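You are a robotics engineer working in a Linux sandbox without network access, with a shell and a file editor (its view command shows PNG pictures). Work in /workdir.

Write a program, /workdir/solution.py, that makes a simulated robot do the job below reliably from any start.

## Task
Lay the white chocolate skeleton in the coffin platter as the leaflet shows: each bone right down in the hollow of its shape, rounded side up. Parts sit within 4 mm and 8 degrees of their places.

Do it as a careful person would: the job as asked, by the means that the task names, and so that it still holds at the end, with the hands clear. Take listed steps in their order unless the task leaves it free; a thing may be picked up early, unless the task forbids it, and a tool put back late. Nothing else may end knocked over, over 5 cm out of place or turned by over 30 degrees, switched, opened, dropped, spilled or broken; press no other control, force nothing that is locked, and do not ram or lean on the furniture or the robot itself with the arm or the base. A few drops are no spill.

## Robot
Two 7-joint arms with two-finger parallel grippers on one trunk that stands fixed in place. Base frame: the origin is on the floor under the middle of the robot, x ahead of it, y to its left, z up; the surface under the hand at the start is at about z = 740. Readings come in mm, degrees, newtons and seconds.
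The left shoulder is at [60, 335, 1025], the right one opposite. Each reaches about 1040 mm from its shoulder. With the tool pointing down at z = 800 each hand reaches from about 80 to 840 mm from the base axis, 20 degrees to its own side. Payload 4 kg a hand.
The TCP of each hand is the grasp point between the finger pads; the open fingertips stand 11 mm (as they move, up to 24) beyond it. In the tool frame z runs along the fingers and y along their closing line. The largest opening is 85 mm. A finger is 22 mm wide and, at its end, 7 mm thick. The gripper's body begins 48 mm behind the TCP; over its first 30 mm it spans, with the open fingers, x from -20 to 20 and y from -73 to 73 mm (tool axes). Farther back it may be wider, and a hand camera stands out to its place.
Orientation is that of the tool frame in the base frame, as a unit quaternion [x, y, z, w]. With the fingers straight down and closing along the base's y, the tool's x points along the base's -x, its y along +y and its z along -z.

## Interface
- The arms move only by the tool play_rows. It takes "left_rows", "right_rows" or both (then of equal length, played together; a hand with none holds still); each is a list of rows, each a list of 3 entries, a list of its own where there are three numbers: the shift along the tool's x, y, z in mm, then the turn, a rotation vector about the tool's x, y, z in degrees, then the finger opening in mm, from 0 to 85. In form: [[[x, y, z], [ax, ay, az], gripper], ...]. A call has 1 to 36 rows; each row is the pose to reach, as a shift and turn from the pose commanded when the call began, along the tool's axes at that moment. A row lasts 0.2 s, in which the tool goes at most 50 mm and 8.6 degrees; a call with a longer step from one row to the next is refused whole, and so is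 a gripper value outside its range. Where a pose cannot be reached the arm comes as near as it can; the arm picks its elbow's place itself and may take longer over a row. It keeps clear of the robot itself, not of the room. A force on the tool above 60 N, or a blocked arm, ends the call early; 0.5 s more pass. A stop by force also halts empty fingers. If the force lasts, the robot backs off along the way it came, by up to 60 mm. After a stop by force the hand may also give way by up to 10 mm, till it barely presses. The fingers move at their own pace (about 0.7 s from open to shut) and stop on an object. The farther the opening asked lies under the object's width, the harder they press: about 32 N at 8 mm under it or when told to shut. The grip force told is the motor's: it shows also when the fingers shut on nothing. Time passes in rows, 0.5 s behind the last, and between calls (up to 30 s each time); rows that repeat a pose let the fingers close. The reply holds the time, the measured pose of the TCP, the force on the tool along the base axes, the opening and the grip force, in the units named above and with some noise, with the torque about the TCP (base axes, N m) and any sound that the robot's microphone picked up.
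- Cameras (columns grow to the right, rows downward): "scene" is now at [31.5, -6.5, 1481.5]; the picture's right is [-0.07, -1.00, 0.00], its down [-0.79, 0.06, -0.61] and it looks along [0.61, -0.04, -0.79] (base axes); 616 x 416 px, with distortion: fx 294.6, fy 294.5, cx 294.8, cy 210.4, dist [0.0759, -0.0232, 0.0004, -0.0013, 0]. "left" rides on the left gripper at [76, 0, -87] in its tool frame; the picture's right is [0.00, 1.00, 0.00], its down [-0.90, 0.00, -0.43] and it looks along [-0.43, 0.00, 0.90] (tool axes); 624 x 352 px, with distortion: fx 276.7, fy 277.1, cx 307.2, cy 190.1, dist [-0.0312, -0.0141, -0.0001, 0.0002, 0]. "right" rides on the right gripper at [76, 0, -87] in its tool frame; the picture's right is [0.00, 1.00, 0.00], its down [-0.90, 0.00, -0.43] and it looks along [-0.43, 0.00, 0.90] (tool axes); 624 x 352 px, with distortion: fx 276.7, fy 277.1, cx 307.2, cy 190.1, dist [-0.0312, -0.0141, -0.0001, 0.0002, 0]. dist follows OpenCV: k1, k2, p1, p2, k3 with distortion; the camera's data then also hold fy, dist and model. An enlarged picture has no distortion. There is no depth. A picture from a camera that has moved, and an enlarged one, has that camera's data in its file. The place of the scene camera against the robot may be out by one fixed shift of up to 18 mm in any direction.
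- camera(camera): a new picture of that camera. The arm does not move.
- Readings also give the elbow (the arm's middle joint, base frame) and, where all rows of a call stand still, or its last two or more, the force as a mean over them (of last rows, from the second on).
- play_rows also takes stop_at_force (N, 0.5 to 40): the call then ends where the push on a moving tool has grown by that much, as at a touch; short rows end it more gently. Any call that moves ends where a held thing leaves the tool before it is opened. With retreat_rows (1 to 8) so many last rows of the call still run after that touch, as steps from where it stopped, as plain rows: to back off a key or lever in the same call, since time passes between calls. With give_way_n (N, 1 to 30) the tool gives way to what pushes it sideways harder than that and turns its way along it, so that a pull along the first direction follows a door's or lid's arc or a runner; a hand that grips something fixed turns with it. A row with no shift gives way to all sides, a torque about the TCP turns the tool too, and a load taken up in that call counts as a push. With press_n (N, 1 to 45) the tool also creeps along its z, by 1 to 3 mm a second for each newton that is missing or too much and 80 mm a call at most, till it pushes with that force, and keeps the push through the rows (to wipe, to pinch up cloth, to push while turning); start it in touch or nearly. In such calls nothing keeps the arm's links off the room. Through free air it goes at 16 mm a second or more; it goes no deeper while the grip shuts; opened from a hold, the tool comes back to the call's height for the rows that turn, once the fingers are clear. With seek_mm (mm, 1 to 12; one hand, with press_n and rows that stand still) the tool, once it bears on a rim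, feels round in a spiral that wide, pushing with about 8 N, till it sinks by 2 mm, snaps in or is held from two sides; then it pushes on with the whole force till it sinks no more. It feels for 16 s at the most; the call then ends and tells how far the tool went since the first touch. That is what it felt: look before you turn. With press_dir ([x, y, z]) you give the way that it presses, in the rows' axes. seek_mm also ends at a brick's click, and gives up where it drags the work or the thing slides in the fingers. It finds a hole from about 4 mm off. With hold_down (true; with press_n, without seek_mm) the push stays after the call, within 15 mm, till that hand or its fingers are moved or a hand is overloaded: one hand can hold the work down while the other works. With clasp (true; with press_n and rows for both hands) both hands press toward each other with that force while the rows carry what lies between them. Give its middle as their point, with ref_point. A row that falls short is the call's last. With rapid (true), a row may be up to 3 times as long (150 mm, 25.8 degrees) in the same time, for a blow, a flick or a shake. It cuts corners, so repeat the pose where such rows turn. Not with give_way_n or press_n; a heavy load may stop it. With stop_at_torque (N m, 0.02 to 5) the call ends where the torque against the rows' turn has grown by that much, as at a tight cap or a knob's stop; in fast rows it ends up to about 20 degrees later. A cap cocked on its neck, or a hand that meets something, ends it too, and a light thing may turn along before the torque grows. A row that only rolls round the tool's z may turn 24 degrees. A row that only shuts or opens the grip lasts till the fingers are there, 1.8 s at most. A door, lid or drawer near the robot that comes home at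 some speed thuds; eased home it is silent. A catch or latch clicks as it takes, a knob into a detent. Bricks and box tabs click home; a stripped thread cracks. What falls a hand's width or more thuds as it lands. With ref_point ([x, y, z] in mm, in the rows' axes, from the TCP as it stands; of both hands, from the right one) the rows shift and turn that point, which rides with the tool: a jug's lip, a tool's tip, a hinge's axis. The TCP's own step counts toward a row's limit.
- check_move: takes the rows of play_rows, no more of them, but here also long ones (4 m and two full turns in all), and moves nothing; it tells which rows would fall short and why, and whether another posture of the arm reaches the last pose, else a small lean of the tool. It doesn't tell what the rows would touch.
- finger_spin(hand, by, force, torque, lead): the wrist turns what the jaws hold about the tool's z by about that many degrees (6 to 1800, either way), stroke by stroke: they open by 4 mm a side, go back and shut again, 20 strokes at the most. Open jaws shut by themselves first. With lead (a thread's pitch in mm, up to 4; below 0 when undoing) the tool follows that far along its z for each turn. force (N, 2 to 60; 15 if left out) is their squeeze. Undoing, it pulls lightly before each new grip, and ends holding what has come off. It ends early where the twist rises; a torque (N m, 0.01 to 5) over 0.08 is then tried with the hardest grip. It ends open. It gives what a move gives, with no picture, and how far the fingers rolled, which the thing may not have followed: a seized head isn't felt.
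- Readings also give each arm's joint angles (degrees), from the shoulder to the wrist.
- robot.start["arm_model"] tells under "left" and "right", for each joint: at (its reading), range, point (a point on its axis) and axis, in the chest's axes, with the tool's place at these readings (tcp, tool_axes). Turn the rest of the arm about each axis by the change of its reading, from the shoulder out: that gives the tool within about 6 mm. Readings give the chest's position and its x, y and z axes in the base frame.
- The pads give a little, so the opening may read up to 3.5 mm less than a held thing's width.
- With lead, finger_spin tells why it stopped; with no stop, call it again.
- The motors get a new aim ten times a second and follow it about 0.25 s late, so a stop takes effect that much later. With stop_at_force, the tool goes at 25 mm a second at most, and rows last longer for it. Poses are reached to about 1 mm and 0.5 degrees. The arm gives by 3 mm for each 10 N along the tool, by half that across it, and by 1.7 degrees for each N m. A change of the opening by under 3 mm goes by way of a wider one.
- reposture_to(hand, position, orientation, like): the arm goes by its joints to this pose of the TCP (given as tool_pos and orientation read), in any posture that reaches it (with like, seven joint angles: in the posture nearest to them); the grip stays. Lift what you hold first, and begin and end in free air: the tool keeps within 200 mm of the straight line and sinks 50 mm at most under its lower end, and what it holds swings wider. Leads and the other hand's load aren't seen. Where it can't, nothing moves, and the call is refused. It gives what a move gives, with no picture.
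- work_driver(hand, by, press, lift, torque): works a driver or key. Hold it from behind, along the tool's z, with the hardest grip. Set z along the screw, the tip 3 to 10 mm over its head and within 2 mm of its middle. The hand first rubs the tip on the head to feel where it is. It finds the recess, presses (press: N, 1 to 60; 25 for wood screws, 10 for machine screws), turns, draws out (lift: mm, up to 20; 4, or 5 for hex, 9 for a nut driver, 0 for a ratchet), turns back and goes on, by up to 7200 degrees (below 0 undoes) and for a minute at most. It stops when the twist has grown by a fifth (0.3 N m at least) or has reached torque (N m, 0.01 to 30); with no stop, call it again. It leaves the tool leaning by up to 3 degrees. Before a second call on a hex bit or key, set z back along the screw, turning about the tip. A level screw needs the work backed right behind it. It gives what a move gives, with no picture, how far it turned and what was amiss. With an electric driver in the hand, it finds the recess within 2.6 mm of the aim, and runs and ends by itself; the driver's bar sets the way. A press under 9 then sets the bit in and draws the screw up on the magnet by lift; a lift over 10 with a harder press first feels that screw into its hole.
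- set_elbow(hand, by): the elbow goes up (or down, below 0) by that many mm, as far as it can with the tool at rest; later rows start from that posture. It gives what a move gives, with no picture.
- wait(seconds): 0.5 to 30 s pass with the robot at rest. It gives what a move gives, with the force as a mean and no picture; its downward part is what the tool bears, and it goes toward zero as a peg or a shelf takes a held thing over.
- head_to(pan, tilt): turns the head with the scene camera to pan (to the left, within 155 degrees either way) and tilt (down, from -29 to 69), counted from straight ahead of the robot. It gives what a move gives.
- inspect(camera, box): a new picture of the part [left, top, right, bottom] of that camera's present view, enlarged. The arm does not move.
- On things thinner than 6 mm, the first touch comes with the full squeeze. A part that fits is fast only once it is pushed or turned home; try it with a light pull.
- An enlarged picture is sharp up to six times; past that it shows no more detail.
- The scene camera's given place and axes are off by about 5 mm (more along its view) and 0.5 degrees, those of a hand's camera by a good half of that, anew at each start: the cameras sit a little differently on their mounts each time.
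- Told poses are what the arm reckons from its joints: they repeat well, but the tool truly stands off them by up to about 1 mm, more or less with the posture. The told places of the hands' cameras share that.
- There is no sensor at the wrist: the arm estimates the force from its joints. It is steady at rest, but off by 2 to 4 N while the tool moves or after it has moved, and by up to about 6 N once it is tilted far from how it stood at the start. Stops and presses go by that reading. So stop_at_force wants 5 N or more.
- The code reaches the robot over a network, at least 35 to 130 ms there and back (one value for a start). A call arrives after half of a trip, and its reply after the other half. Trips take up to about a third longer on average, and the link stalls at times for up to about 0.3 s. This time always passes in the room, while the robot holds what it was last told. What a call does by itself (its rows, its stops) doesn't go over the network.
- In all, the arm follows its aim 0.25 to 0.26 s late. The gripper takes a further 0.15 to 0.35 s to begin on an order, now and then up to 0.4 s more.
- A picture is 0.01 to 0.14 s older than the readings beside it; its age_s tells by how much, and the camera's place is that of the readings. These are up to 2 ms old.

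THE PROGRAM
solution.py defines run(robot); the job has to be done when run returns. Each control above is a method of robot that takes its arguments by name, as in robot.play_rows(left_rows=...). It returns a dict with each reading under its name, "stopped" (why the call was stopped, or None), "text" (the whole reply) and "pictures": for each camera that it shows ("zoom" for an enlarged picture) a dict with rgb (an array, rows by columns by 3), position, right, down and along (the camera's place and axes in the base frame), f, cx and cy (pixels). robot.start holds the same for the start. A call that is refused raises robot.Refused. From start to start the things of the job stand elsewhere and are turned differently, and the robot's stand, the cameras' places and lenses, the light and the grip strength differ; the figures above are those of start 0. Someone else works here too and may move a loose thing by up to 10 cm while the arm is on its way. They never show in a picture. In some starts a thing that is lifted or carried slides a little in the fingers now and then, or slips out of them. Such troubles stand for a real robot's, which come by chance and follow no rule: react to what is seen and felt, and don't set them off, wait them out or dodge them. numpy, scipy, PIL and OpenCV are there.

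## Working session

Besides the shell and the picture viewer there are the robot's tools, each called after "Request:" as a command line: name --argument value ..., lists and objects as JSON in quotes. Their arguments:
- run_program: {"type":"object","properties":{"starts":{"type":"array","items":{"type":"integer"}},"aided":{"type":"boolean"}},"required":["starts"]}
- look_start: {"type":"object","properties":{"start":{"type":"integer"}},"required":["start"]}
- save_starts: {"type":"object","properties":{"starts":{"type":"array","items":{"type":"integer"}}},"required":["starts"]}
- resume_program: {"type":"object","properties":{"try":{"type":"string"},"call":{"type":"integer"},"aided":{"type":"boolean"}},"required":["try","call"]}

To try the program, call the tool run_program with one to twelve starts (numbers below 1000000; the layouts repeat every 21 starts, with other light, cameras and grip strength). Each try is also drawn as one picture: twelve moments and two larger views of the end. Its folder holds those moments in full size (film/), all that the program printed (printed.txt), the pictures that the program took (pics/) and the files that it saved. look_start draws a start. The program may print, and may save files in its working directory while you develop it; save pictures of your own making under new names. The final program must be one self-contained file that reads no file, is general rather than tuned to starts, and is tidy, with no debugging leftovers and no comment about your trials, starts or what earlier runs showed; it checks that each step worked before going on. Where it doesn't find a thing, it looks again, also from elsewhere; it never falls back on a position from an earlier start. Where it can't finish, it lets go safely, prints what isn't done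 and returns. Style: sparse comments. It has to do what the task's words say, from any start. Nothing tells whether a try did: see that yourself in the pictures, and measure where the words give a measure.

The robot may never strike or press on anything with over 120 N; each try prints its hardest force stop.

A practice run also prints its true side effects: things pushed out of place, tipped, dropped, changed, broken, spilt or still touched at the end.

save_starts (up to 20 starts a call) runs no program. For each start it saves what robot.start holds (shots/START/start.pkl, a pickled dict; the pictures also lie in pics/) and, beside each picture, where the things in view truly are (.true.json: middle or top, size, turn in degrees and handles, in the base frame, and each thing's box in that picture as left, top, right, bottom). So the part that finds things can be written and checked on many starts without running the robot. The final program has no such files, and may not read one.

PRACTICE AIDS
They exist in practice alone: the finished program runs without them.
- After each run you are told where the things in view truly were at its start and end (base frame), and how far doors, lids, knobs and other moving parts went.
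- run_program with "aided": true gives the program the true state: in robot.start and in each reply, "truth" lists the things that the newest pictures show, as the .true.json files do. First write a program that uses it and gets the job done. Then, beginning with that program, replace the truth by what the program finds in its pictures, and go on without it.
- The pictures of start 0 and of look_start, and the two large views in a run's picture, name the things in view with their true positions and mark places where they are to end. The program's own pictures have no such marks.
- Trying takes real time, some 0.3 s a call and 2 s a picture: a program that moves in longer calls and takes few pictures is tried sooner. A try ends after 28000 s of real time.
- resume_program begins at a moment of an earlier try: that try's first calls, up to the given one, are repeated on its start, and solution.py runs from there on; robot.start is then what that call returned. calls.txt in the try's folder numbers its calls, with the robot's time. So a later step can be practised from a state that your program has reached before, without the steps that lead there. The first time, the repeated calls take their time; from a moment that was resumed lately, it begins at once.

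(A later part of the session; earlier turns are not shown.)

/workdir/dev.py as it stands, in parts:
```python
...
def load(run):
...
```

Request:
run_program --starts '[5,6,13,14,15,17]' --aided true

```text
start 5: the program ran to its end; ended at 403 s after 260 calls; force stops 0; side effects: none; picture: runs/011_start5/film.png
truly, at the start (base frame, mm): coffin platter middle [700.0, 6.0, 759.0], turned -90.0 degrees; chocolate skull middle [515.0, -60.0, 755.0], turned 173.0 degrees; chocolate rib cage middle [875.0, 271.0, 757.0], turned 26.0 degrees; chocolate spine middle [853.0, -14.0, 760.0], turned -127.0 degrees; chocolate pelvis middle [499.0, 126.0, 748.0], turned -7.0 degrees; chocolate upper arm bone middle [561.0, 113.0, 760.0], turned 21.0 degrees; chocolate upper arm bone middle [774.0, -376.0, 760.0], turned -134.0 degrees; chocolate forearm middle [535.0, 47.0, 760.0], turned 14.0 degrees; chocolate forearm middle [738.0, 431.0, 748.0], turned -4.0 degrees; chocolate thigh bone middle [889.0, -258.0, 748.0], turned -84.0 degrees; chocolate thigh bone middle [688.0, 237.0, 760.0], turned -45.0 degrees; chocolate shin bone middle [786.0, 305.0, 760.0], turned -50.0 degrees; chocolate shin bone middle [637.0, -303.0, 760.0], turned 29.0 degrees; chocolate foot middle [664.0, 409.0, 754.0], turned 119.0 degrees; chocolate foot middle [730.0, -400.0, 748.0], turned -163.0 degrees
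truly, at the end (base frame, mm): coffin platter middle [700.0, 6.0, 759.0], turned -90.0 degrees; chocolate skull middle [515.0, -60.0, 755.0], turned 173.0 degrees; chocolate rib cage middle [875.0, 271.0, 757.0], turned 26.0 degrees; chocolate spine middle [853.0, -14.0, 760.0], turned -127.0 degrees; chocolate pelvis middle [499.0, 126.0, 748.0], turned -7.0 degrees; chocolate upper arm bone middle [561.0, 113.0, 760.0], turned 21.0 degrees; chocolate upper arm bone middle [774.0, -376.0, 760.0], turned -134.0 degrees; chocolate forearm middle [535.0, 47.0, 760.0], turned 14.0 degrees; chocolate forearm middle [738.0, 431.0, 748.0], turned -4.0 degrees; chocolate thigh bone middle [889.0, -258.0, 748.0], turned -84.0 degrees; chocolate thigh bone middle [688.0, 237.0, 760.0], turned -45.0 degrees; chocolate shin bone middle [786.0, 305.0, 760.0], turned -50.0 degrees; chocolate shin bone middle [637.0, -303.0, 760.0], turned 29.0 degrees; chocolate foot middle [664.0, 409.0, 754.0], turned 119.0 degrees; chocolate foot middle [730.0, -400.0, 748.0], turned -163.0 degrees; skeleton leaflet middle [980.0, 8.0, 873.0], turned -90.0 degrees
Looking again: the arm fell short
Looking again: the arm fell short
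Looking again: the arm fell short
Looking again: the arm fell short
Looking again: the arm fell short
Looking again: the arm fell short
Looking again: the arm fell short
Looking again: the arm fell short
Looking again: the arm fell short
Looking again: the arm fell short
Looking again: the arm fell short
Looking again: the arm fell short
Traceback (most recent call last):
  File "solution.py", line 1824, in run
    _run(_Spy(robot))
    ~~~~^^^^^^^^^^^^^
  File "solution.py", line 1758, in run
    job.work()
    ~~~~~~~~^^
  File "solution.py", line 1510, in work
    self.back_off()
    ~~~~~~~~~~~~~^^
  File "solution.py", line 1833, in _limited2
    if n[0] > 12: raise RuntimeError("dev limit troubles")
                  ^^^^^^^^^^^^^^^^^^^^^^^^^^^^^^^^^^^^^^^^
RuntimeError: dev limit troubles

start 6: the program ran to its end; ended at 754 s after 488 calls; force stops 0; side effects: none; picture: runs/011_start6/film.png
truly, at the start (base frame, mm): coffin platter middle [626.0, -41.0, 759.0], turned 89.0 degrees; chocolate skull middle [564.0, -465.0, 748.0], turned -75.0 degrees; chocolate rib cage middle [524.0, 359.0, 756.0], turned -160.0 degrees; chocolate spine middle [442.0, -255.0, 748.0], turned 133.0 degrees; chocolate pelvis middle [843.0, 204.0, 748.0], turned 92.0 degrees; chocolate upper arm bone middle [511.0, 175.0, 760.0], turned -32.0 degrees; chocolate upper arm bone middle [798.0, -378.0, 760.0], turned -166.0 degrees; chocolate forearm middle [697.0, -454.0, 755.0], turned 80.0 degrees; chocolate forearm middle [517.0, 274.0, 760.0], turned -79.0 degrees; chocolate thigh bone middle [758.0, -274.0, 760.0], turned -69.0 degrees; chocolate thigh bone middle [614.0, 190.0, 760.0], turned -99.0 degrees; chocolate shin bone middle [704.0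, 380.0, 748.0], turned -176.0 degrees; chocolate shin bone middle [535.0, -331.0, 760.0], turned -34.0 degrees; chocolate foot middle [616.0, 377.0, 748.0], turned -154.0 degrees; chocolate foot middle [848.0, -300.0, 748.0], turned 45.0 degrees; bone board middle [650.0, -42.0, 746.0], turned -90.0 degrees
truly, at the end (base frame, mm): coffin platter middle [626.0, -41.0, 759.0], turned 89.0 degrees; chocolate skull middle [624.0, -184.0, 768.0], turned 89.0 degrees; chocolate rib cage middle [625.0, -126.0, 768.0], turned 89.0 degrees; chocolate spine middle [626.0, -79.0, 768.0], turned 89.0 degrees; chocolate pelvis middle [626.0, -43.0, 768.0], turned 89.0 degrees; chocolate upper arm bone middle [677.0, -125.0, 768.0], turned -91.0 degrees; chocolate upper arm bone middle [572.0, -124.0, 768.0], turned 89.0 degrees; chocolate forearm middle [571.0, -61.0, 768.0], turned 89.0 degrees; chocolate forearm middle [681.0, -64.0, 768.0], turned 89.0 degrees; chocolate thigh bone middle [608.0, 11.0, 768.0], turned 89.0 degrees; chocolate thigh bone middle [646.0, 10.0, 768.0], turned -91.0 degrees; chocolate shin bone middle [647.0, 75.0, 768.0], turned -91.0 degrees; chocolate shin bone middle [609.0, 76.0, 768.0], turned 89.0 degrees; chocolate foot middle [652.0, 118.0, 768.0], turned -1.0 degrees; chocolate foot middle [606.0, 119.0, 768.0], turned -180.0 degrees
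Looking again: the skull has moved
The skeleton is laid in the platter.

start 13: the program ran to its end; ended at 937 s after 597 calls; force stops 0; side effects: none; picture: runs/011_start13/film.png
truly, at the start (base frame, mm): coffin platter middle [700.0, -94.0, 759.0], turned -90.0 degrees; chocolate skull middle [562.0, -265.0, 760.0], turned 11.0 degrees; chocolate rib cage middle [836.0, -2.0, 760.0], turned 95.0 degrees; chocolate spine middle [709.0, -499.0, 747.0], turned 138.0 degrees; chocolate pelvis middle [633.0, 290.0, 760.0], turned -176.0 degrees; chocolate upper arm bone middle [502.0, 139.0, 748.0], turned -83.0 degrees; chocolate upper arm bone middle [873.0, -380.0, 757.0], turned 39.0 degrees; chocolate forearm middle [496.0, -112.0, 748.0], turned 111.0 degrees; chocolate forearm middle [537.0, 207.0, 760.0], turned 54.0 degrees; chocolate thigh bone middle [783.0, -331.0, 760.0], turned 38.0 degrees; chocolate thigh bone middle [664.0, 140.0, 760.0], turned -99.0 degrees; chocolate shin bone middle [788.0, 320.0, 748.0], turned 36.0 degrees; chocolate shin bone middle [646.0, -363.0, 760.0], turned -165.0 degrees; chocolate foot middle [749.0, 159.0, 760.0], turned 98.0 degrees; chocolate foot middle [851.0, -319.0, 760.0], turned 172.0 degrees; bone board middle [700.0, -92.0, 746.0], turned -90.0 degrees
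truly, at the end (base frame, mm): coffin platter middle [700.0, -94.0, 759.0], turned -90.0 degrees; chocolate skull middle [701.0, 49.0, 768.0], turned -90.0 degrees; chocolate rib cage middle [701.0, -7.0, 768.0], turned -90.0 degrees; chocolate spine middle [700.0, -54.0, 768.0], turned 90.0 degrees; chocolate pelvis middle [701.0, -92.0, 768.0], turned -90.0 degrees; chocolate upper arm bone middle [647.0, -10.0, 768.0], turned 90.0 degrees; chocolate upper arm bone middle [754.0, -10.0, 768.0], turned 89.0 degrees; chocolate forearm middle [645.0, -71.0, 768.0], turned -90.0 degrees; chocolate forearm middle [756.0, -72.0, 768.0], turned -90.0 degrees; chocolate thigh bone middle [681.0, -145.0, 768.0], turned 90.0 degrees; chocolate thigh bone middle [719.0, -145.0, 768.0], turned -90.0 degrees; chocolate shin bone middle [681.0, -211.0, 768.0], turned 90.0 degrees; chocolate shin bone middle [719.0, -210.0, 768.0], turned -90.0 degrees; chocolate foot middle [676.0, -253.0, 768.0], turned 180.0 degrees; chocolate foot middle [723.0, -253.0, 768.0], turned 0.0 degrees
Looking again: the rib cage has moved
Looking again: the upper arm bone is not where it was
Looking again: the shin bone did not come up
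The skeleton is laid in the platter.

start 14: the program ran to its end; ended at 681 s after 453 calls; force stops 0; side effects: none; picture: runs/011_start14/film.png
truly, at the start (base frame, mm): coffin platter middle [650.0, -44.0, 759.0], turned -90.0 degrees; chocolate skull middle [448.0, -308.0, 748.0], turned -119.0 degrees; chocolate rib cage middle [449.0, 225.0, 748.0], turned 77.0 degrees; chocolate spine middle [652.0, -310.0, 760.0], turned -87.0 degrees; chocolate pelvis middle [805.0, 297.0, 760.0], turned 16.0 degrees; chocolate upper arm bone middle [520.0, 123.0, 760.0], turned -128.0 degrees; chocolate upper arm bone middle [716.0, -405.0, 760.0], turned -22.0 degrees; chocolate forearm middle [501.0, -78.0, 760.0], turned 13.0 degrees; chocolate forearm middle [458.0, 96.0, 748.0], turned -83.0 degrees; chocolate thigh bone middle [841.0, -300.0, 748.0], turned -64.0 degrees; chocolate thigh bone middle [587.0, 198.0, 760.0], turned 108.0 degrees; chocolate shin bone middle [731.0, 373.0, 749.0], turned -26.0 degrees; chocolate shin bone middle [542.0, -367.0, 760.0], turned -55.0 degrees; chocolate foot middle [514.0, 24.0, 760.0], turned 49.0 degrees; chocolate foot middle [696.0, -318.0, 760.0], turned -175.0 degrees; bone board middle [650.0, -42.0, 746.0], turned -90.0 degrees
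truly, at the end (base frame, mm): coffin platter middle [650.0, -44.0, 759.0], turned -90.0 degrees; chocolate skull middle [650.0, 99.0, 768.0], turned -90.0 degrees; chocolate rib cage middle [650.0, 42.0, 768.0], turned -90.0 degrees; chocolate spine middle [650.0, -5.0, 768.0], turned 90.0 degrees; chocolate pelvis middle [650.0, -42.0, 768.0], turned -90.0 degrees; chocolate upper arm bone middle [703.0, 40.0, 768.0], turned -90.0 degrees; chocolate upper arm bone middle [597.0, 41.0, 768.0], turned -91.0 degrees; chocolate forearm middle [705.0, -21.0, 768.0], turned -90.0 degrees; chocolate forearm middle [595.0, -22.0, 768.0], turned -90.0 degrees; chocolate thigh bone middle [669.0, -95.0, 768.0], turned -90.0 degrees; chocolate thigh bone middle [631.0, -95.0, 768.0], turned -90.0 degrees; chocolate shin bone middle [631.0, -161.0, 768.0], turned 90.0 degrees; chocolate shin bone middle [669.0, -160.0, 768.0], turned -90.0 degrees; chocolate foot middle [673.0, -203.0, 768.0], turned 0.0 degrees; chocolate foot middle [628.0, -203.0, 768.0], turned 180.0 degrees
Looking again: the pelvis is not where it was
Looking again: the spine has moved
Looking again: the upper arm bone is not where it was
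The skeleton is laid in the platter.

start 15: the program ran to its end; ended at 938 s after 635 calls; force stops 0; side effects: none; picture: runs/011_start15/film.png
truly, at the start (base frame, mm): coffin platter middle [700.0, 56.0, 759.0], turned -90.0 degrees; chocolate skull middle [697.0, -309.0, 760.0], turned -38.0 degrees; chocolate rib cage middle [864.0, 374.0, 760.0], turned 131.0 degrees; chocolate spine middle [550.0, -64.0, 760.0], turned -48.0 degrees; chocolate pelvis middle [693.0, 475.0, 748.0], turned -100.0 degrees; chocolate upper arm bone middle [527.0, 270.0, 757.0], turned -160.0 degrees; chocolate upper arm bone middle [864.0, -287.0, 760.0], turned 103.0 degrees; chocolate forearm middle [511.0, -240.0, 749.0], turned -94.0 degrees; chocolate forearm middle [588.0, 372.0, 760.0], turned 20.0 degrees; chocolate thigh bone middle [796.0, -248.0, 760.0], turned -148.0 degrees; chocolate thigh bone middle [664.0, 290.0, 760.0], turned -99.0 degrees; chocolate shin bone middle [727.0, 414.0, 760.0], turned 96.0 degrees; chocolate shin bone middle [620.0, -267.0, 760.0], turned -69.0 degrees; chocolate foot middle [520.0, 358.0, 748.0], turned 56.0 degrees; chocolate foot middle [577.0, -353.0, 748.0], turned -135.0 degrees; bone board middle [700.0, 58.0, 746.0], turned -90.0 degrees
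truly, at the end (base frame, mm): coffin platter middle [700.0, 56.0, 759.0], turned -90.0 degrees; chocolate skull middle [700.0, 199.0, 768.0], turned -90.0 degrees; chocolate rib cage middle [699.0, 142.0, 768.0], turned -89.0 degrees; chocolate spine middle [700.0, 96.0, 768.0], turned -90.0 degrees; chocolate pelvis middle [701.0, 58.0, 768.0], turned -90.0 degrees; chocolate upper arm bone middle [647.0, 140.0, 768.0], turned 90.0 degrees; chocolate upper arm bone middle [753.0, 140.0, 768.0], turned 90.0 degrees; chocolate forearm middle [755.0, 79.0, 768.0], turned -90.0 degrees; chocolate forearm middle [644.0, 78.0, 768.0], turned -90.0 degrees; chocolate thigh bone middle [681.0, 6.0, 768.0], turned -90.0 degrees; chocolate thigh bone middle [719.0, 5.0, 768.0], turned -90.0 degrees; chocolate shin bone middle [719.0, -60.0, 768.0], turned -90.0 degrees; chocolate shin bone middle [681.0, -59.0, 768.0], turned -90.0 degrees; chocolate foot middle [676.0, -103.0, 768.0], turned 180.0 degrees; chocolate foot middle [722.0, -104.0, 768.0], turned 0.0 degrees
Looking again: the rib cage is not where it was
Looking again: the pelvis has moved
Looking again: the upper arm bone is not where it was
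Looking again: no forearm was found
Looking again: the thigh bone is not where it was
Looking again: the thigh bone is not where it was
The skeleton is laid in the platter.

start 17: the program ran to its end; ended at 737 s after 475 calls; force stops 0; side effects: none; picture: runs/011_start17/film.png
truly, at the start (base frame, mm): coffin platter middle [603.0, -100.0, 759.0], turned -14.0 degrees; chocolate skull middle [609.0, -446.0, 760.0], turned 93.0 degrees; chocolate rib cage middle [611.0, 167.0, 760.0], turned -82.0 degrees; chocolate spine middle [832.0, -497.0, 747.0], turned -99.0 degrees; chocolate pelvis middle [805.0, 263.0, 755.0], turned 35.0 degrees; chocolate upper arm bone middle [526.0, 85.0, 760.0], turned -14.0 degrees; chocolate upper arm bone middle [680.0, -525.0, 760.0], turned 173.0 degrees; chocolate forearm middle [580.0, -289.0, 760.0], turned 23.0 degrees; chocolate forearm middle [512.0, 199.0, 760.0], turned 108.0 degrees; chocolate thigh bone middle [783.0, -412.0, 760.0], turned 105.0 degrees; chocolate thigh bone middle [612.0, 60.0, 760.0], turned 174.0 degrees; chocolate shin bone middle [851.0, 126.0, 748.0], turned 50.0 degrees; chocolate shin bone middle [476.0, -507.0, 757.0], turned 40.0 degrees; chocolate foot middle [687.0, 274.0, 748.0], turned 4.0 degrees; chocolate foot middle [486.0, -435.0, 760.0], turned -58.0 degrees; bone board middle [650.0, -142.0, 746.0], turned -90.0 degrees
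truly, at the end (base frame, mm): coffin platter middle [603.0, -100.0, 759.0], turned -14.0 degrees; chocolate skull middle [464.0, -65.0, 768.0], turned -14.0 degrees; chocolate rib cage middle [519.0, -79.0, 768.0], turned -14.0 degrees; chocolate spine middle [564.0, -90.0, 768.0], turned -14.0 degrees; chocolate pelvis middle [601.0, -101.0, 768.0], turned -15.0 degrees; chocolate upper arm bone middle [534.0, -28.0, 768.0], turned 166.0 degrees; chocolate upper arm bone middle [509.0, -131.0, 768.0], turned 166.0 degrees; chocolate forearm middle [568.0, -148.0, 768.0], turned -15.0 degrees; chocolate forearm middle [595.0, -41.0, 768.0], turned -14.0 degrees; chocolate thigh bone middle [647.0, -131.0, 768.0], turned 166.0 degrees; chocolate thigh bone middle [657.0, -94.0, 768.0], turned 166.0 degrees; chocolate shin bone middle [711.0, -148.0, 768.0], turned -14.0 degrees; chocolate shin bone middle [719.0, -111.0, 768.0], turned 166.0 degrees; chocolate foot middle [752.0, -162.0, 768.0], turned -104.0 degrees; chocolate foot middle [763.0, -117.0, 768.0], turned 76.0 degrees
The skeleton is laid in the platter.
```

```bash
cd /workdir && cp -r src src_v3 && grep -v "FIT spot\|misfit" runs/011_start5/dbg.txt | sed 's/  */ /g' | cut -c1-260 | head -70
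```

```text
3 c1 left play 18 [330. 519.9 999.8] [ 0.1 0.6 0.5 -0.22 0.08 -0.24] [ 76.8 -22.2 94. 110.4 23.5 69.7 49.1] [ 0.8 1.3 -0.4] 85.2 0.0 4.2 None []
6 c2 right play 18 [ 330. -520.1 999.8] [-0.7 -0.1 -0.2 0.22 0.08 -0.01] [-30.9 6.1 5.2 109.1 -0.8 64.9 76.5] [-1.3 0.1 -0.4] 85.2 0.1 8.3 None []
11 c3 board contrast 0.62
14 c4 FIT calibrate [1] platter [691.9 9.2 767.7] yaw -90.1 tilt 0.4 score 786/1309 share 0.96
16 c5 left play 15 [575.25 105.51 889.72] [ 0.35 0.59 0.18 0.08 -0.04 0.18] [162.5 -47.1 115.9 100.8 62.8 48.5 55.5] [-0.8 1.7 0.8] 85.2 0.0 13.6 None []
17 c6 FIT calibrate [2] platter [699.6 8.5 767.9] yaw -90.3 tilt 0.5 score 739/1193 share 1.0
19 c7 left play 6 [724.12 -9.72 957.04] [-39.82 33.12 -17.54 0.05 -0.29 0.35] [175.4 -68.7 91.2 66.5 81.9 81. 63.6] [0.9 1.5 0.3] 85.2 0.1 16.4 None ['left hand out of reach, approached as far as the arm can: row 4 (row 4: joint 1 at its end (1 is at the shoul
20 c8 FIT calibrate [3] platter [700.5 9.4 767.6] yaw -90.3 tilt 0.8 score 790/1136 share 1.0
24 c9 left play 15 [693.93 117.82 926.72] [ 0.07 -1.02 -0.52 -0.19 0.49 0.01] [171.2 -66.6 99.1 57.6 68.6 85.9 -20.9] [0.4 1.3 0.4] 85.2 0.0 20.1 None []
25 c10 elbow 111.44 [174.3 -57.8 121.4 57.5 48.4 75.5 -13.8] [ 0.26 -0.86 -0.24 -0.18 0.3 -0.1 ] 21.8
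26 c11 FIT calibrate [4] platter [698.3 7.3 768. ] yaw -90.3 tilt 0.4 score 1103/1296 share 1.0
28 c12 left play 6 [602.79 -60.27 926.61] [ 63.71 123.87 0.29 -0.21 0.38 -0.1 ] [175.5 -68.1 94.6 60. 73.2 88.3 -28.6] [1.3 1.3 0.4] 85.2 0.0 23.5 None ['left hand out of reach, approached as far as the arm can: row 2 (row 2: joint 1 at its end (1 is at the sh
29 c13 FIT calibrate [5] platter [698.8 7.3 768.1] yaw -90.3 tilt 0.3 score 1113/1275 share 1.0
30 c14 left play 15 [723.7 -10.02 956.89] [-54.5 73.32 -28.99 25.79 -5.28 -92.78] [175.3 -66.7 97.2 60.5 71.2 86. -32.3] [1.2 1.3 0.2] 85.2 0.1 24.5 None ['left hand out of reach, approached as far as the arm can: row 1 (row 1: joint 1 at its end (1 is at the 
31 c15 FIT calibrate [6] platter [698.9 7. 767.9] yaw -90.3 tilt 0.3 score 1128/1299 share 1.0
34 c16 left play 14 [542.96 43.32 889.52] [-0.26 -0.42 0.78 -0.32 0.12 0.09] [ 168.8 -51.8 108.3 101.1 71. 56.5 -157.7] [0.8 1.2 0.7] 85.2 0.0 27.9 None []
36 c17 elbow 95.2 [ 173.8 -43.2 122.7 100.8 59.1 45.4 -150.1] [-0.02 -0.56 0.96 -0.25 0.09 -0.08] 29.3
37 c18 FIT calibrate [7] platter [699.9 5.6 768.8] yaw -90.2 tilt 0.9 score 653/1044 share 0.99
40 c19 left play 18 [329.34 519.56 999.64] [-0.44 0.14 -0.34 -0.54 0.2 0.01] [ 93.8 -64.3 58.5 110.2 53. 106.8 2.9] [0.1 0.3 0. ] 85.2 0.1 33.6 None []
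44 c20 elbow 231.31 [ 77.1 -25.7 90.8 110.5 26.8 71.5 44.5] [-0.07 -0.08 -0.29 -0.35 0.13 0.12] 36.0
46 c21 right play 15 [577.19 -92.18 889.72] [-0.49 0.28 -0.02 -0.19 -0.02 -0.28] [ 12.1 33.5 -18. 97.5 17.6 31.4 89. ] [ 0.2 -0.4 -0.9] 85.2 0.1 39.7 None []
50 c22 FIT calibrate [8] platter [698.5 6. 766.4] yaw -90.2 tilt 0.6 score 793/1243 share 1.0
52 c23 right play 6 [724.04 25.79 957.17] [-0.64 -0.09 -0.27 -0.11 0.01 0.15] [ 22.2 54. -18.3 42.5 17.2 65.3 93.2] [ 0.6 -1. -0.5] 85.2 0.0 41.7 None []
54 c24 FIT calibrate [9] platter [698.1 6.9 766.6] yaw -90.2 tilt 0.4 score 964/1144 share 1.0
57 c25 right play 15 [601.97 73.81 926.87] [ 0.13 -0.31 0.03 -0.04 0.05 0.03] [38.1 48.7 1.9 54.3 0.1 67.1 -8.7] [ 1.2 0.6 -0.3] 85.2 0.1 45.4 None []
60 c26 FIT calibrate [10] platter [699. 8.9 767.5] yaw -90.2 tilt 0.3 score 1048/1274 share 1.0
62 c27 right play 6 [ 696.5 -102.58 926.86] [ 0.3 -0.52 0.24 -0.04 0.05 0.03] [18.6 48.8 -0.4 54.1 -1.5 67.2 9.9] [ 1. -1.1 -1.6] 85.2 0.1 47.4 None []
63 c28 FIT calibrate [11] platter [699.9 9.3 767.5] yaw -90.2 tilt 0.3 score 1132/1267 share 1.0
66 c29 right play 15 [724.06 25.6 957.21] [-0.36 0.2 -1.11 0.03 0.25 -0.08] [ 34.7 53.3 20.2 43.4 -18.9 65.8 -92.2] [ 1.6 0.3 -1. ] 85.2 0.0 51.1 None []
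68 c30 FIT calibrate [12] platter [701.5 7.8 768.1] yaw -90.2 tilt 0.6 score 932/1055 share 1.0
70 c31 right play 6 [544.51 -31.25 889.81] [ 1.39 -0.25 0.99 0.15 0.03 -0.09] [ 45.8 32.6 20.6 98.3 -19.8 31.9 -87. ] [ 1.2 -0.4 -0.3] 85.2 0.1 53.9 None []
71 c32 FIT calibrate [13] platter [701.2 6.4 768.7] yaw -90.6 tilt 0.6 score 653/999 share 0.98
72 c32 calibrated [700.48 7.34 766.03] -90.0 [-2.03 -3.16 0.98 -0.26 0.29 -0.19] [ 1.63 -1.9 0.96 -0.38 0.09 -0.25] [ 5.03 -7.85 6.87 -0.14 -0.21 0.14]
77 c33 right play 18 [ 330.21 -520.53 999.88] [ 0.19 -0.17 -0.78 0.25 -0.03 -0.01] [-17.8 6.3 19.9 109.4 -2.6 64.9 78.6] [ 1. 0.8 -0.6] 85.2 0.0 59.5 None []
79 c34 board contrast 0.62
80 c35 FIT survey [15] platter [700.4 7.4 766. ] yaw -90.0 tilt 0.0 score 876/1309 share 0.98
81 c36 FIT survey [16] board [698.5 9.1 752. ] yaw -90.0 tilt 0.0 score 394/442 share 0.94
81 c36 FIT survey [16] leaflet [888.5 9.2 740. ] yaw 0.1 tilt 60.0 score 202/201 share 0.97
112 c44 left play 14 [834.49 386.25 859.73] [-0.79 0.15 -2.43 -0.2 0.12 0.1 ] [158.1 -67.3 130.5 45.2 48. 61.5 7. ] [-0.4 0.3 0.7] 85.2 0.1 76.0 None []
114 c46 left play 4 [856.07 272.1 870.28] [-0.17 1.2 -1.18 -0.11 -0.01 0.12] [171.1 -69.8 130.6 34.5 50.1 67. 1.5] [2. 1.1 1.5] 85.2 0.1 78.2 None []
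117 c48 left play 4 [771.37 197.24 841.32] [ 0.33 -0.64 -0.72 -0.2 0.12 0.1 ] [171. -60.3 135.8 64.4 52.2 52.7 -19.7] [-0.4 2.1 1.5] 85.2 0.1 80.4 None []
120 c49 FIT recognise [25, 24, 26] rib cage [875.6 272.3 757. ] yaw 26.2 tilt 22.2 score 1055/1018 share 0.97 2nd 269 | TRUE ok [ 0.6 1.3 -0. ] 26.0 22
120 c49 FIT examine [25, 24, 26] rib cage [875.6 272.3 757. ] yaw 26.2 tilt 22.2 score 1055/1018 share 0.97 2nd 269 vote 1.73 | TRUE ok [ 0.6 1.3 -0. ] 26.0 22
120 c49 plan rib cage left width 52.0 gap 6 cost 31.95 hold [-0. -0. 19.71] pick -159.53 [ 19.15 -24.6 0. ] place [421.32 19.99 767.29] -150.0 [ 20.21 -35. 0. ] False
126 c50 left play 24 [871.7 264.34 793.8 ] [-13.6 -7.94 25.9 -10.39 -4.9 15.36] [175.1 -84.9 91.7 40.1 112.5 82.6 104.7] [2.3 0.5 0.8] 64.4 0.0 86.6 None ['left hand out of reach, approached as far as the arm can: row 18 (row 18: joint 1 at its end (1 is at th
126 c50 TROUBLE the arm fell short
129 c51 left play 17 [329.09 519.56 999.55] [ 0.01 -2.56 2.85 -0.07 0.15 0.27] [ 90.5 -58.4 63. 110.3 50.4 100.6 7.4] [ 0.7 1. -0.3] 64.4 0.1 90.5 None []
131 c52 elbow 193.09 [ 76.6 -24.3 90.6 110.5 25.9 71.4 44.9] [ 0.41 -2.17 2.42 0.16 0.05 0.23] 92.8
134 c53 board contrast 0.62
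135 c54 FIT survey [28] platter [700.4 7.4 766. ] yaw -90.0 tilt 0.0 score 878/1309 share 0.98
136 c55 FIT survey [29] board [698.5 9.1 752. ] yaw -90.0 tilt 0.0 score 395/442 share 0.94
136 c55 FIT survey [29] leaflet [888.5 9.1 740. ] yaw 0.1 tilt 60.0 score 202/201 share 0.97
159 c63 left play 14 [834.68 386.32 859.71] [-0.28 -0.42 0.49 0.23 0.27 0.26] [158.6 -67.2 130.5 44.4 48.3 62.3 7.2] [0.8 2.5 0.6] 64.4 0.1 106.8 None []
162 c65 left play 4 [855.86 272.17 870.13] [-0.26 -0.57 0.97 0.23 0.27 0.26] [172. -69.4 132.9 33.7 48.2 67.3 2.2] [1. 0.6 0.5] 64.4 0.1 109.0 None []
164 c67 left play 4 [770.97 197.59 841.08] [-0.77 0.11 -0.08 0.21 0.16 0.26] [171.6 -59.8 137.2 64.6 51.1 52.4 -19.3] [-0.3 2.2 1.2] 64.4 0.0 110.5 None []
165 c68 FIT recognise [38, 37, 39] rib cage [875.5 272.2 757.4] yaw 26.2 tilt 22.3 score 1052/1018 share 0.97 2nd 258 | TRUE ok [0.5 1.2 0.4] 26.0 22
165 c68 FIT examine [38, 37, 39] rib cage [875.5 272.2 757.4] yaw 26.2 tilt 22.3 score 1052/1018 share 0.97 2nd 258 vote 1.85 | TRUE ok [0.5 1.2 0.4] 26.0 22
165 c68 plan rib cage left width 52.0 gap 6 cost 31.99 hold [ 0. -0. 19.65] pick -159.55 [ 19.2 -24.59 0. ] place [421.28 19.94 767.23] -150.0 [ 20.24 -35.06 0. ] False
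170 c69 left play 24 [871.5 264.31 793.62] [-13.1 -6.11 26.68 -9.66 -4.56 14.84] [175.2 -83.2 97.3 39.8 107.4 80.6 105.2] [1.9 0.2 1.1] 64.4 0.0 116.1 None ['left hand out of reach, approached as far as the arm can: row 18 (row 18: joint 1 at its end (1 is at 
170 c69 TROUBLE the arm fell short
173 c70 left play 17 [328.91 519.56 999.41] [-0.31 -1.86 -0.61 0.18 -0.19 -0.13] [ 90.4 -58.9 62.8 111. 51. 100.4 7.4] [0.9 1.8 1. ] 64.4 0.2 120.8 None []
175 c71 elbow 196.21 [ 76.3 -24.8 90.3 111.2 26.5 70.7 44.7] [-0.16 -1.38 -0.32 0.19 -0.05 -0.11] 123.1
176 c72 board contrast 0.62
177 c73 FIT survey [41] platter [700.4 7.4 766. ] yaw -90.0 tilt 0.0 score 877/1309 share 0.98
178 c74 FIT survey [42] board [698.5 9.1 752. ] yaw -90.0 tilt 0.0 score 395/442 share 0.94
178 c74 FIT survey [42] leaflet [888.5 9.2 740. ] yaw 0.1 tilt 60.0 score 203/201 share 0.97
202 c82 left play 14 [833.53 385.88 860.65] [-0.03 0.62 -1.25 0.08 0.07 0.22] [158.4 -66.8 131.5 45.3 47.1 61.3 7.3] [0.8 1.7 0.2] 64.4 0.1 137.4 None []
204 c84 left play 4 [854.62 271.72 871.14] [-0.12 0.78 -0.54 0.04 -0.04 0.33] [171.3 -69.3 131.7 35. 49.4 66.8 1.5] [1. 0.1 0.7] 64.4 0.1 139.5 None []
209 c86 left play 4 [769.61 197.35 842.11] [-0.41 0.15 -0.61 0.04 -0.04 0.33] [171.3 -59.7 136.7 65.1 51.6 52.2 -19.8] [1.6 0.8 1.4] 64.4 0.0 141.7 None []
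211 c87 FIT recognise [51, 50, 52] rib cage [875.5 272. 757.3] yaw 26.2 tilt 22.3 score 1055/1018 share 0.97 2nd 270 | TRUE ok [0.5 1. 0.3] 26.0 22
```

```bash
cd /workdir && python -c "
import pickle,numpy as np
for s in range(21):
    d=pickle.load(open(f'shots/{s}/start.pkl','rb'))
    print(s,[round(x) for x in d['left_joint angles']],[round(x) for x in d['left_tool_pos']],[round(x) for x in d['right_joint angles']],[round(x) for x in d['right_tool_pos']])
print(d['arm_model']['left']['range'],d['arm_model']['right']['range'])
"; for s in 6 13 14 15 17; do head -2 runs/011_start$s/dbg.txt | sed 's/  */ /g' | cut -c1-140; grep -c elbow runs/011_start$s/dbg.txt; done
```

```text
0 [-4, 29, -39, 76, 18, 81, 146] [516, 172, 1035] [-28, 31, -67, 81, 28, 86, 142] [487, -242, 1060]
1 [-18, 25, -46, 83, 18, 80, 151] [491, 232, 1044] [-2, 19, -40, 82, 12, 83, 142] [437, -143, 1077]
2 [137, -47, 82, 92, 47, 94, 126] [471, 271, 1032] [12, 20, -26, 76, 9, 85, 142] [447, -108, 1086]
3 [-41, 27, -70, 89, 25, 82, 149] [458, 292, 1053] [3, 22, -39, 81, 14, 82, 138] [446, -116, 1061]
4 [-7, 18, -24, 81, 7, 83, 163] [480, 255, 1078] [3, 17, -32, 80, 9, 85, 145] [436, -147, 1093]
5 [138, -46, 82, 90, 46, 96, 127] [472, 269, 1050] [6, 20, -33, 77, 11, 87, 142] [443, -123, 1095]
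6 [-4, 19, -42, 87, 13, 79, 142] [434, 153, 1055] [-12, 18, -47, 86, 13, 82, 144] [427, -172, 1073]
7 [-17, 33, -56, 84, 28, 78, 140] [504, 202, 1008] [-26, 32, -64, 85, 29, 80, 140] [492, -231, 1024]
8 [-36, 27, -84, 88, 27, 89, 132] [409, 211, 1092] [-12, 17, -47, 83, 12, 86, 145] [426, -174, 1098]
9 [-7, 19, -22, 90, 7, 73, 163] [477, 260, 1021] [-11, 17, -46, 84, 12, 85, 145] [425, -174, 1092]
10 [-3, 11, -28, 89, 5, 82, 154] [413, 201, 1087] [-15, 31, -52, 81, 25, 80, 142] [506, -198, 1024]
11 [-14, 24, -36, 92, 14, 69, 156] [483, 250, 990] [-12, 16, -46, 86, 12, 83, 146] [423, -180, 1081]
12 [-26, 22, -51, 83, 17, 83, 154] [475, 265, 1070] [-3, 33, -41, 79, 22, 76, 142] [521, -152, 997]
13 [-10, 29, -42, 83, 20, 76, 146] [506, 199, 1012] [-26, 32, -64, 85, 28, 81, 142] [490, -236, 1032]
14 [-12, 28, -46, 79, 20, 81, 146] [505, 201, 1040] [-24, 28, -58, 84, 24, 81, 146] [489, -239, 1043]
15 [19, 22, 35, 80, -12, 82, -164] [513, 360, 1062] [3, 34, -39, 70, 21, 82, 140] [530, -120, 1025]
16 [-32, 25, -78, 87, 24, 87, 134] [414, 200, 1088] [2, 20, -38, 81, 13, 83, 141] [441, -130, 1072]
17 [6, 20, -33, 79, 11, 84, 142] [443, 122, 1082] [-35, 34, -79, 80, 33, 92, 140] [477, -260, 1083]
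18 [14, 22, -25, 77, 9, 83, 142] [449, 100, 1071] [-20, 32, -56, 86, 27, 76, 142] [499, -216, 1003]
19 [-6, 28, -38, 79, 18, 78, 147] [512, 183, 1027] [-32, 21, -73, 87, 20, 87, 139] [412, -204, 1096]
20 [-4, 16, -38, 83, 10, 84, 146] [430, 164, 1090] [-17, 15, -49, 86, 11, 84, 148] [417, -194, 1091]
[[-175.0, 175.0], [-126.0, 126.0], [-175.0, 175.0], [2.0, 145.0], [-175.0, 175.0], [-117.0, 117.0], [-175.0, 175.0]] [[-175.0, 175.0], [-126.0, 126.0], [-175.0, 175.0], [2.0, 145.0], [-175.0, 175.0], [-117.0, 117.0], [-175.0, 175.0]]
2 c1 left play 18 [329.7 520. 999.7] [0.8 0.5 0.2 0.04 0.11 0.01] [-38.8 6.4 -4. 108.7 0.6 64.9 74.6] [-0.9 -0.5 2. ] 85.2 0.0 4.2 None []
4 c2 right play 18 [ 329.7 -520. 999.7] [-1. -0.3 -0.5 -0.19 0.18 -0.38] [-44.2 6.6 -9.8 108.8 1.4 64.8 73.5] [-3.1 0.9 0. ] 85.2 0.0 8.6 No
2
3 c1 left play 18 [329.9 520.1 999.6] [ 0.3 1.1 -1. -0.15 -0.07 0.23] [-42.2 6.7 -7.3 108.8 0.7 64.7 74.5] [ 0.7 1. -1.8] 85.2 0.0 4.2 None 
5 c2 right play 18 [ 329.9 -519.9 999.6] [ 0.7 -0.2 0.1 -0.11 -0.04 -0.12] [-61.8 8. -29.9 108.2 4.5 64.9 70.1] [0.4 0.9 0.9] 85.2 0.0 8.4 N
4
3 c1 left play 18 [330.1 520.2 999.6] [-0.3 0.4 -0.6 -0.04 -0.11 0.12] [-45.3 6.6 -10.9 108.8 1.4 64.5 73.7] [-0.1 0.2 -1.1] 85.0 0.1 4.2 No
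6 c2 right play 18 [ 330.1 -519.8 999.6] [-0.9 0.2 -0.3 -0.03 -0.25 -0.23] [-55.6 7.2 -22.6 108.7 3. 64.5 71.6] [ 0.4 -0.1 -0.5] 85.0 0.0 8.
3
3 c1 left play 27 [329.9 520.1 999.7] [ 0. 0.1 -0.4 -0.29 -0.14 0.23] [-22.7 6. 14.5 109.4 -2. 64.8 77.8] [-1.5 -0.1 -2.3] 85.2 0.1 6.0 None
5 c2 right play 18 [ 329.9 -519.9 999.7] [-0.3 -0.1 0.4 -0.11 -0.04 -0.12] [-37.5 6.2 -2.4 108.9 0.3 64.8 75. ] [-1.4 -1.1 -0.8] 85.2 0.1 10
1
3 c1 left play 18 [329.9 519.9 999.9] [-0.6 -0.3 -0.3 0.04 0.11 0.01] [-31. 6.1 4.9 109.1 -0.5 64.9 76. ] [ 0.8 1.3 -1.4] 85.3 0.0 4.5 None 
5 c2 right play 18 [ 329.9 -520.1 999.9] [-0.7 -0.1 0.8 0.32 0.12 -0.12] [-78. 10.9 -49.3 107.5 8.8 65.9 65.4] [ 0.5 -1.3 1.1] 85.3 0.1 8.8 
2
```

```bash
cd /workdir && python odd.py '011_start6' '011_start13' '011_start14' | cut -c1-210
```

```text
== runs/011_start6
149 c72 FIT pregrasp [36] skull [563.5 -465. 748. ] yaw -74.7 tilt 0.0 score -132/216 share 0.08 step [0.24 0.08 0. -0.01 -0. -0.02] | TRUE ok [61.5 29. -0. ] -79.0 0
149 c72 TROUBLE the skull has moved
694 c379 FIT slid [144] shin bone [380.4 3.8 773.3] yaw -0.3 tilt 5.4 score 95/97 share 0.99 step [-0.46 -0.19 -1.41 -0. -15.4 0.21] | TRUE ok [0.4 0.8 1.3] 0.0 10
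698 c381 FIT held [145] shin bone [380.1 4.3 772.3] yaw 0.0 tilt 10.6 score 15/105 share 0.58 step [0.21 -0.36 0.02 -0. 0.52 -0.14] | TRUE ok [1.1 0.3 1.3] 0.0 26
698 c381 FIT slid [145] shin bone [379.7 5.2 771.3] yaw -0.1 tilt 20.4 score 98/98 share 0.99 step [-0.05 -0. 1.32 -0.02 10.26 -0.02] | TRUE ok [0.7 1.2 0.3] 0.0 26
== runs/011_start13
89 c47 FIT pregrasp [26] rib cage [837.2 -1.4 760. ] yaw 95.2 tilt 0.0 score -198/338 share 0.1 step [0.27 0.11 0. 0.01 0.01 0.18] | TRUE ok [16.2 -95.4 -0. ] 99.0 0
89 c47 TROUBLE the rib cage has moved
322 c159 FIT held [69] spine [428.5 13.4 770.8] yaw -42.2 tilt 90.1 score 14/42 share 0.62 step [-0.05 -0.1 -0.01 0. -0.1 -0.53] | TRUE ok [1.5 -0.6 0.8] 138.0 90
322 c159 FIT slid [69] spine [428.4 13.1 771. ] yaw -42.5 tilt 90.1 score 18/41 share 0.76 step [0.06 0.18 -0.16 0.05 0.02 -0.22] | TRUE ok [1.4 -0.9 1. ] 138.0 90
343 c170 FIT examine [71, 70, 72] spine [427.4 15.6 747.3] yaw -42.7 tilt 84.8 score 278/277 share 0.97 2nd 148 vote 0.0 | TRUE ok [-0.6 1.6 0.3] 137.0 90
414 c200 FIT held [81] spine [700.3 -53.9 790.3] yaw 90.2 tilt 0.3 score 19/54 share 0.7 step [-0.1 0.03 -0.03 0. -0.17 -0.06] | TRUE ok [0.3 -0.9 -0.7] 90.0 0
414 c200 FIT slid [81] spine [700.2 -54.6 791.5] yaw 90.6 tilt 3.2 score 24/56 share 0.7 step [0.56 0.06 -1.15 -0.05 -3.07 -0.51] | TRUE ok [0.2 -1.6 0.5] 90.0 0
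560 c278 FIT examine [104, 103, 105] spine [877.5 -377. 755.7] yaw -146.0 tilt 82.2 score -102/302 share 0.4 2nd -108 vote 0.3 | TRUE WRONG chocolate upper arm bone [4.5 3. -1.3] 39.0 30
560 c278 TROUBLE the upper arm bone is not where it was
610 c314 FIT examine [125, 124, 126] upper arm bone [873.5 -380.6 756.8] yaw 38.7 tilt 30.5 score 334/317 share 0.99 2nd 161 vote 0.75 | TRUE ok [0.5 -0.6 -0.2] 39.0 30
619 c320 FIT examine [128, 127, 129] upper arm bone [873.6 -380.9 757.6] yaw 39.0 tilt 31.0 score 290/303 share 0.97 2nd 140 vote 1.38 | TRUE ok [0.6 -0.9 0.6] 39.0 30
619 c320 FIT examine [128, 127, 129] foot [857.5 -312.4 769.5] yaw 80.9 tilt 83.7 score -30/172 share 0.47 2nd -34 vote 0.0 | TRUE ok [6.5 6.6 9.5] 172.0 0
646 c328 FIT held [131] upper arm bone [429.1 12.8 774.5] yaw -60.2 tilt 9.9 score 9/46 share 0.65 step [-0.52 0.17 -0. 0. -0.48 0.14] | TRUE ok [-0.9 -0.2 -0.5] -59.0 10
646 c328 FIT slid [131] upper arm bone [432.2 6.8 773.3] yaw -60.0 tilt 9.4 score 16/48 share 0.67 step [-3.91 -0.12 6.02 -0.03 -1.01 -0.21] | TRUE ok [2.2 -6.2 -1.7] -59.0 10
818 c448 right play 4 [646.88 -362.74 805.21] [-0.08 0.14 0.29 0.1 0.01 -0.12] ...stopped in row 4 (right hand): the held thing left the tool; the commanded pose is now the
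818 c448 TROUBLE the shin bone did not come up
939 c532 FIT hover [200] platter [700.6 -95.7 766. ] yaw -90.0 tilt 0.0 score 183/220 share 0.99 step [0.36 -2.42 -0.01]
980 c570 FIT held [212] foot [722.9 -251.1 791.3] yaw 0.8 tilt 0.8 score 50/88 share 0.76 step [-1.69 -0.04 -0.04 0.01 0.87 -0.53] | TRUE ok [-0.1 -2.1 0.3] 1.0 3
980 c570 FIT slid [212] foot [722.9 -251.5 791.9] yaw 0.3 tilt 2.5 score 55/89 share 0.79 step [-1.29 -0. -0.57 -0.03 2.58 -0.07] | TRUE ok [-0.1 -2.5 0.9] 1.0 3
== runs/011_start14
136 c54 FIT held [28] rib cage [654.5 41.1 789.7] yaw -89.4 tilt 1.9 score 239/309 share 0.9 step [3.65 -0.04 0.32 -0.1 1.84 -0.56] | TRUE ok [3.5 -0.9 3.7] -90.0 1
137 c54 FIT slid [28] rib cage [652.9 41.2 786.9] yaw -90.0 tilt 0.8 score 294/317 share 0.93 step [1.98 -0.16 3.11 0.21 -0.56 -0.03] | TRUE ok [1.9 -0.8 0.9] -90.0 1
170 c76 FIT held [35] skull [649.5 102.6 791.7] yaw -93.7 tilt 1.4 score 175/200 share 0.93 step [4.14 -0.6 0.25 -0.1 0.83 3.87] | TRUE ok [-0.5 0.6 2.7] -94.0 0
171 c76 FIT slid [35] skull [649.7 101.9 789.6] yaw -94.4 tilt 1.4 score 208/201 share 0.98 step [2.72 -0.41 2.04 -0.11 -0.23 4.58] | TRUE ok [-0.3 -0.1 0.6] -94.0 0
198 c91 FIT examine [39, 38, 40] thigh bone [815.8 305.9 734.9] yaw -103.6 tilt 94.1 score -161/472 share 0.31 vote 0.06 | TRUE WRONG chocolate pelvis [10.8 8.9 -25.1] 16.0 0
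198 c91 TROUBLE the pelvis is not where it was
301 c141 FIT pregrasp [65] spine [652.1 -310.1 760. ] yaw 92.8 tilt 0.0 score -29/97 share 0.3 step [-0.01 -0.07 -0. -0. 0. 0.2 ] | TRUE WRONG chocolate foot [-43.9 7.9 -0. ] -175.0 0
301 c141 TROUBLE the spine has moved
378 c180 FIT examine [83, 82, 84] upper arm bone [519.9 124.1 759.6] yaw -128.5 tilt 0.1 score 133/328 share 0.64 vote 8.32 | TRUE ok [-0.1 1.1 -0.4] -128.0 0
379 c180 TROUBLE the upper arm bone is not where it was
461 c224 FIT examine [105, 104, 106] upper arm bone [519. 123.2 759.8] yaw 51.5 tilt 0.0 score 151/330 share 0.75 vote 8.76 | TRUE ok [-1. 0.2 -0.2] -128.0 0
733 c405 FIT held [164] foot [672. -200.7 790.1] yaw 0.0 tilt 0.1 score 70/91 share 0.92 step [2.59 -0.15 0.02 0.03 -0.16 -0.07] | TRUE ok [-0. 0.3 0.1] 1.0 2
733 c405 FIT slid [164] foot [672. -200.6 790.3] yaw -0.2 tilt 0.6 score 70/91 share 0.91 step [2.67 -0.14 -0.1 0.05 -0.71 0.17] | TRUE ok [0. 0.4 0.3] 1.0 2
```

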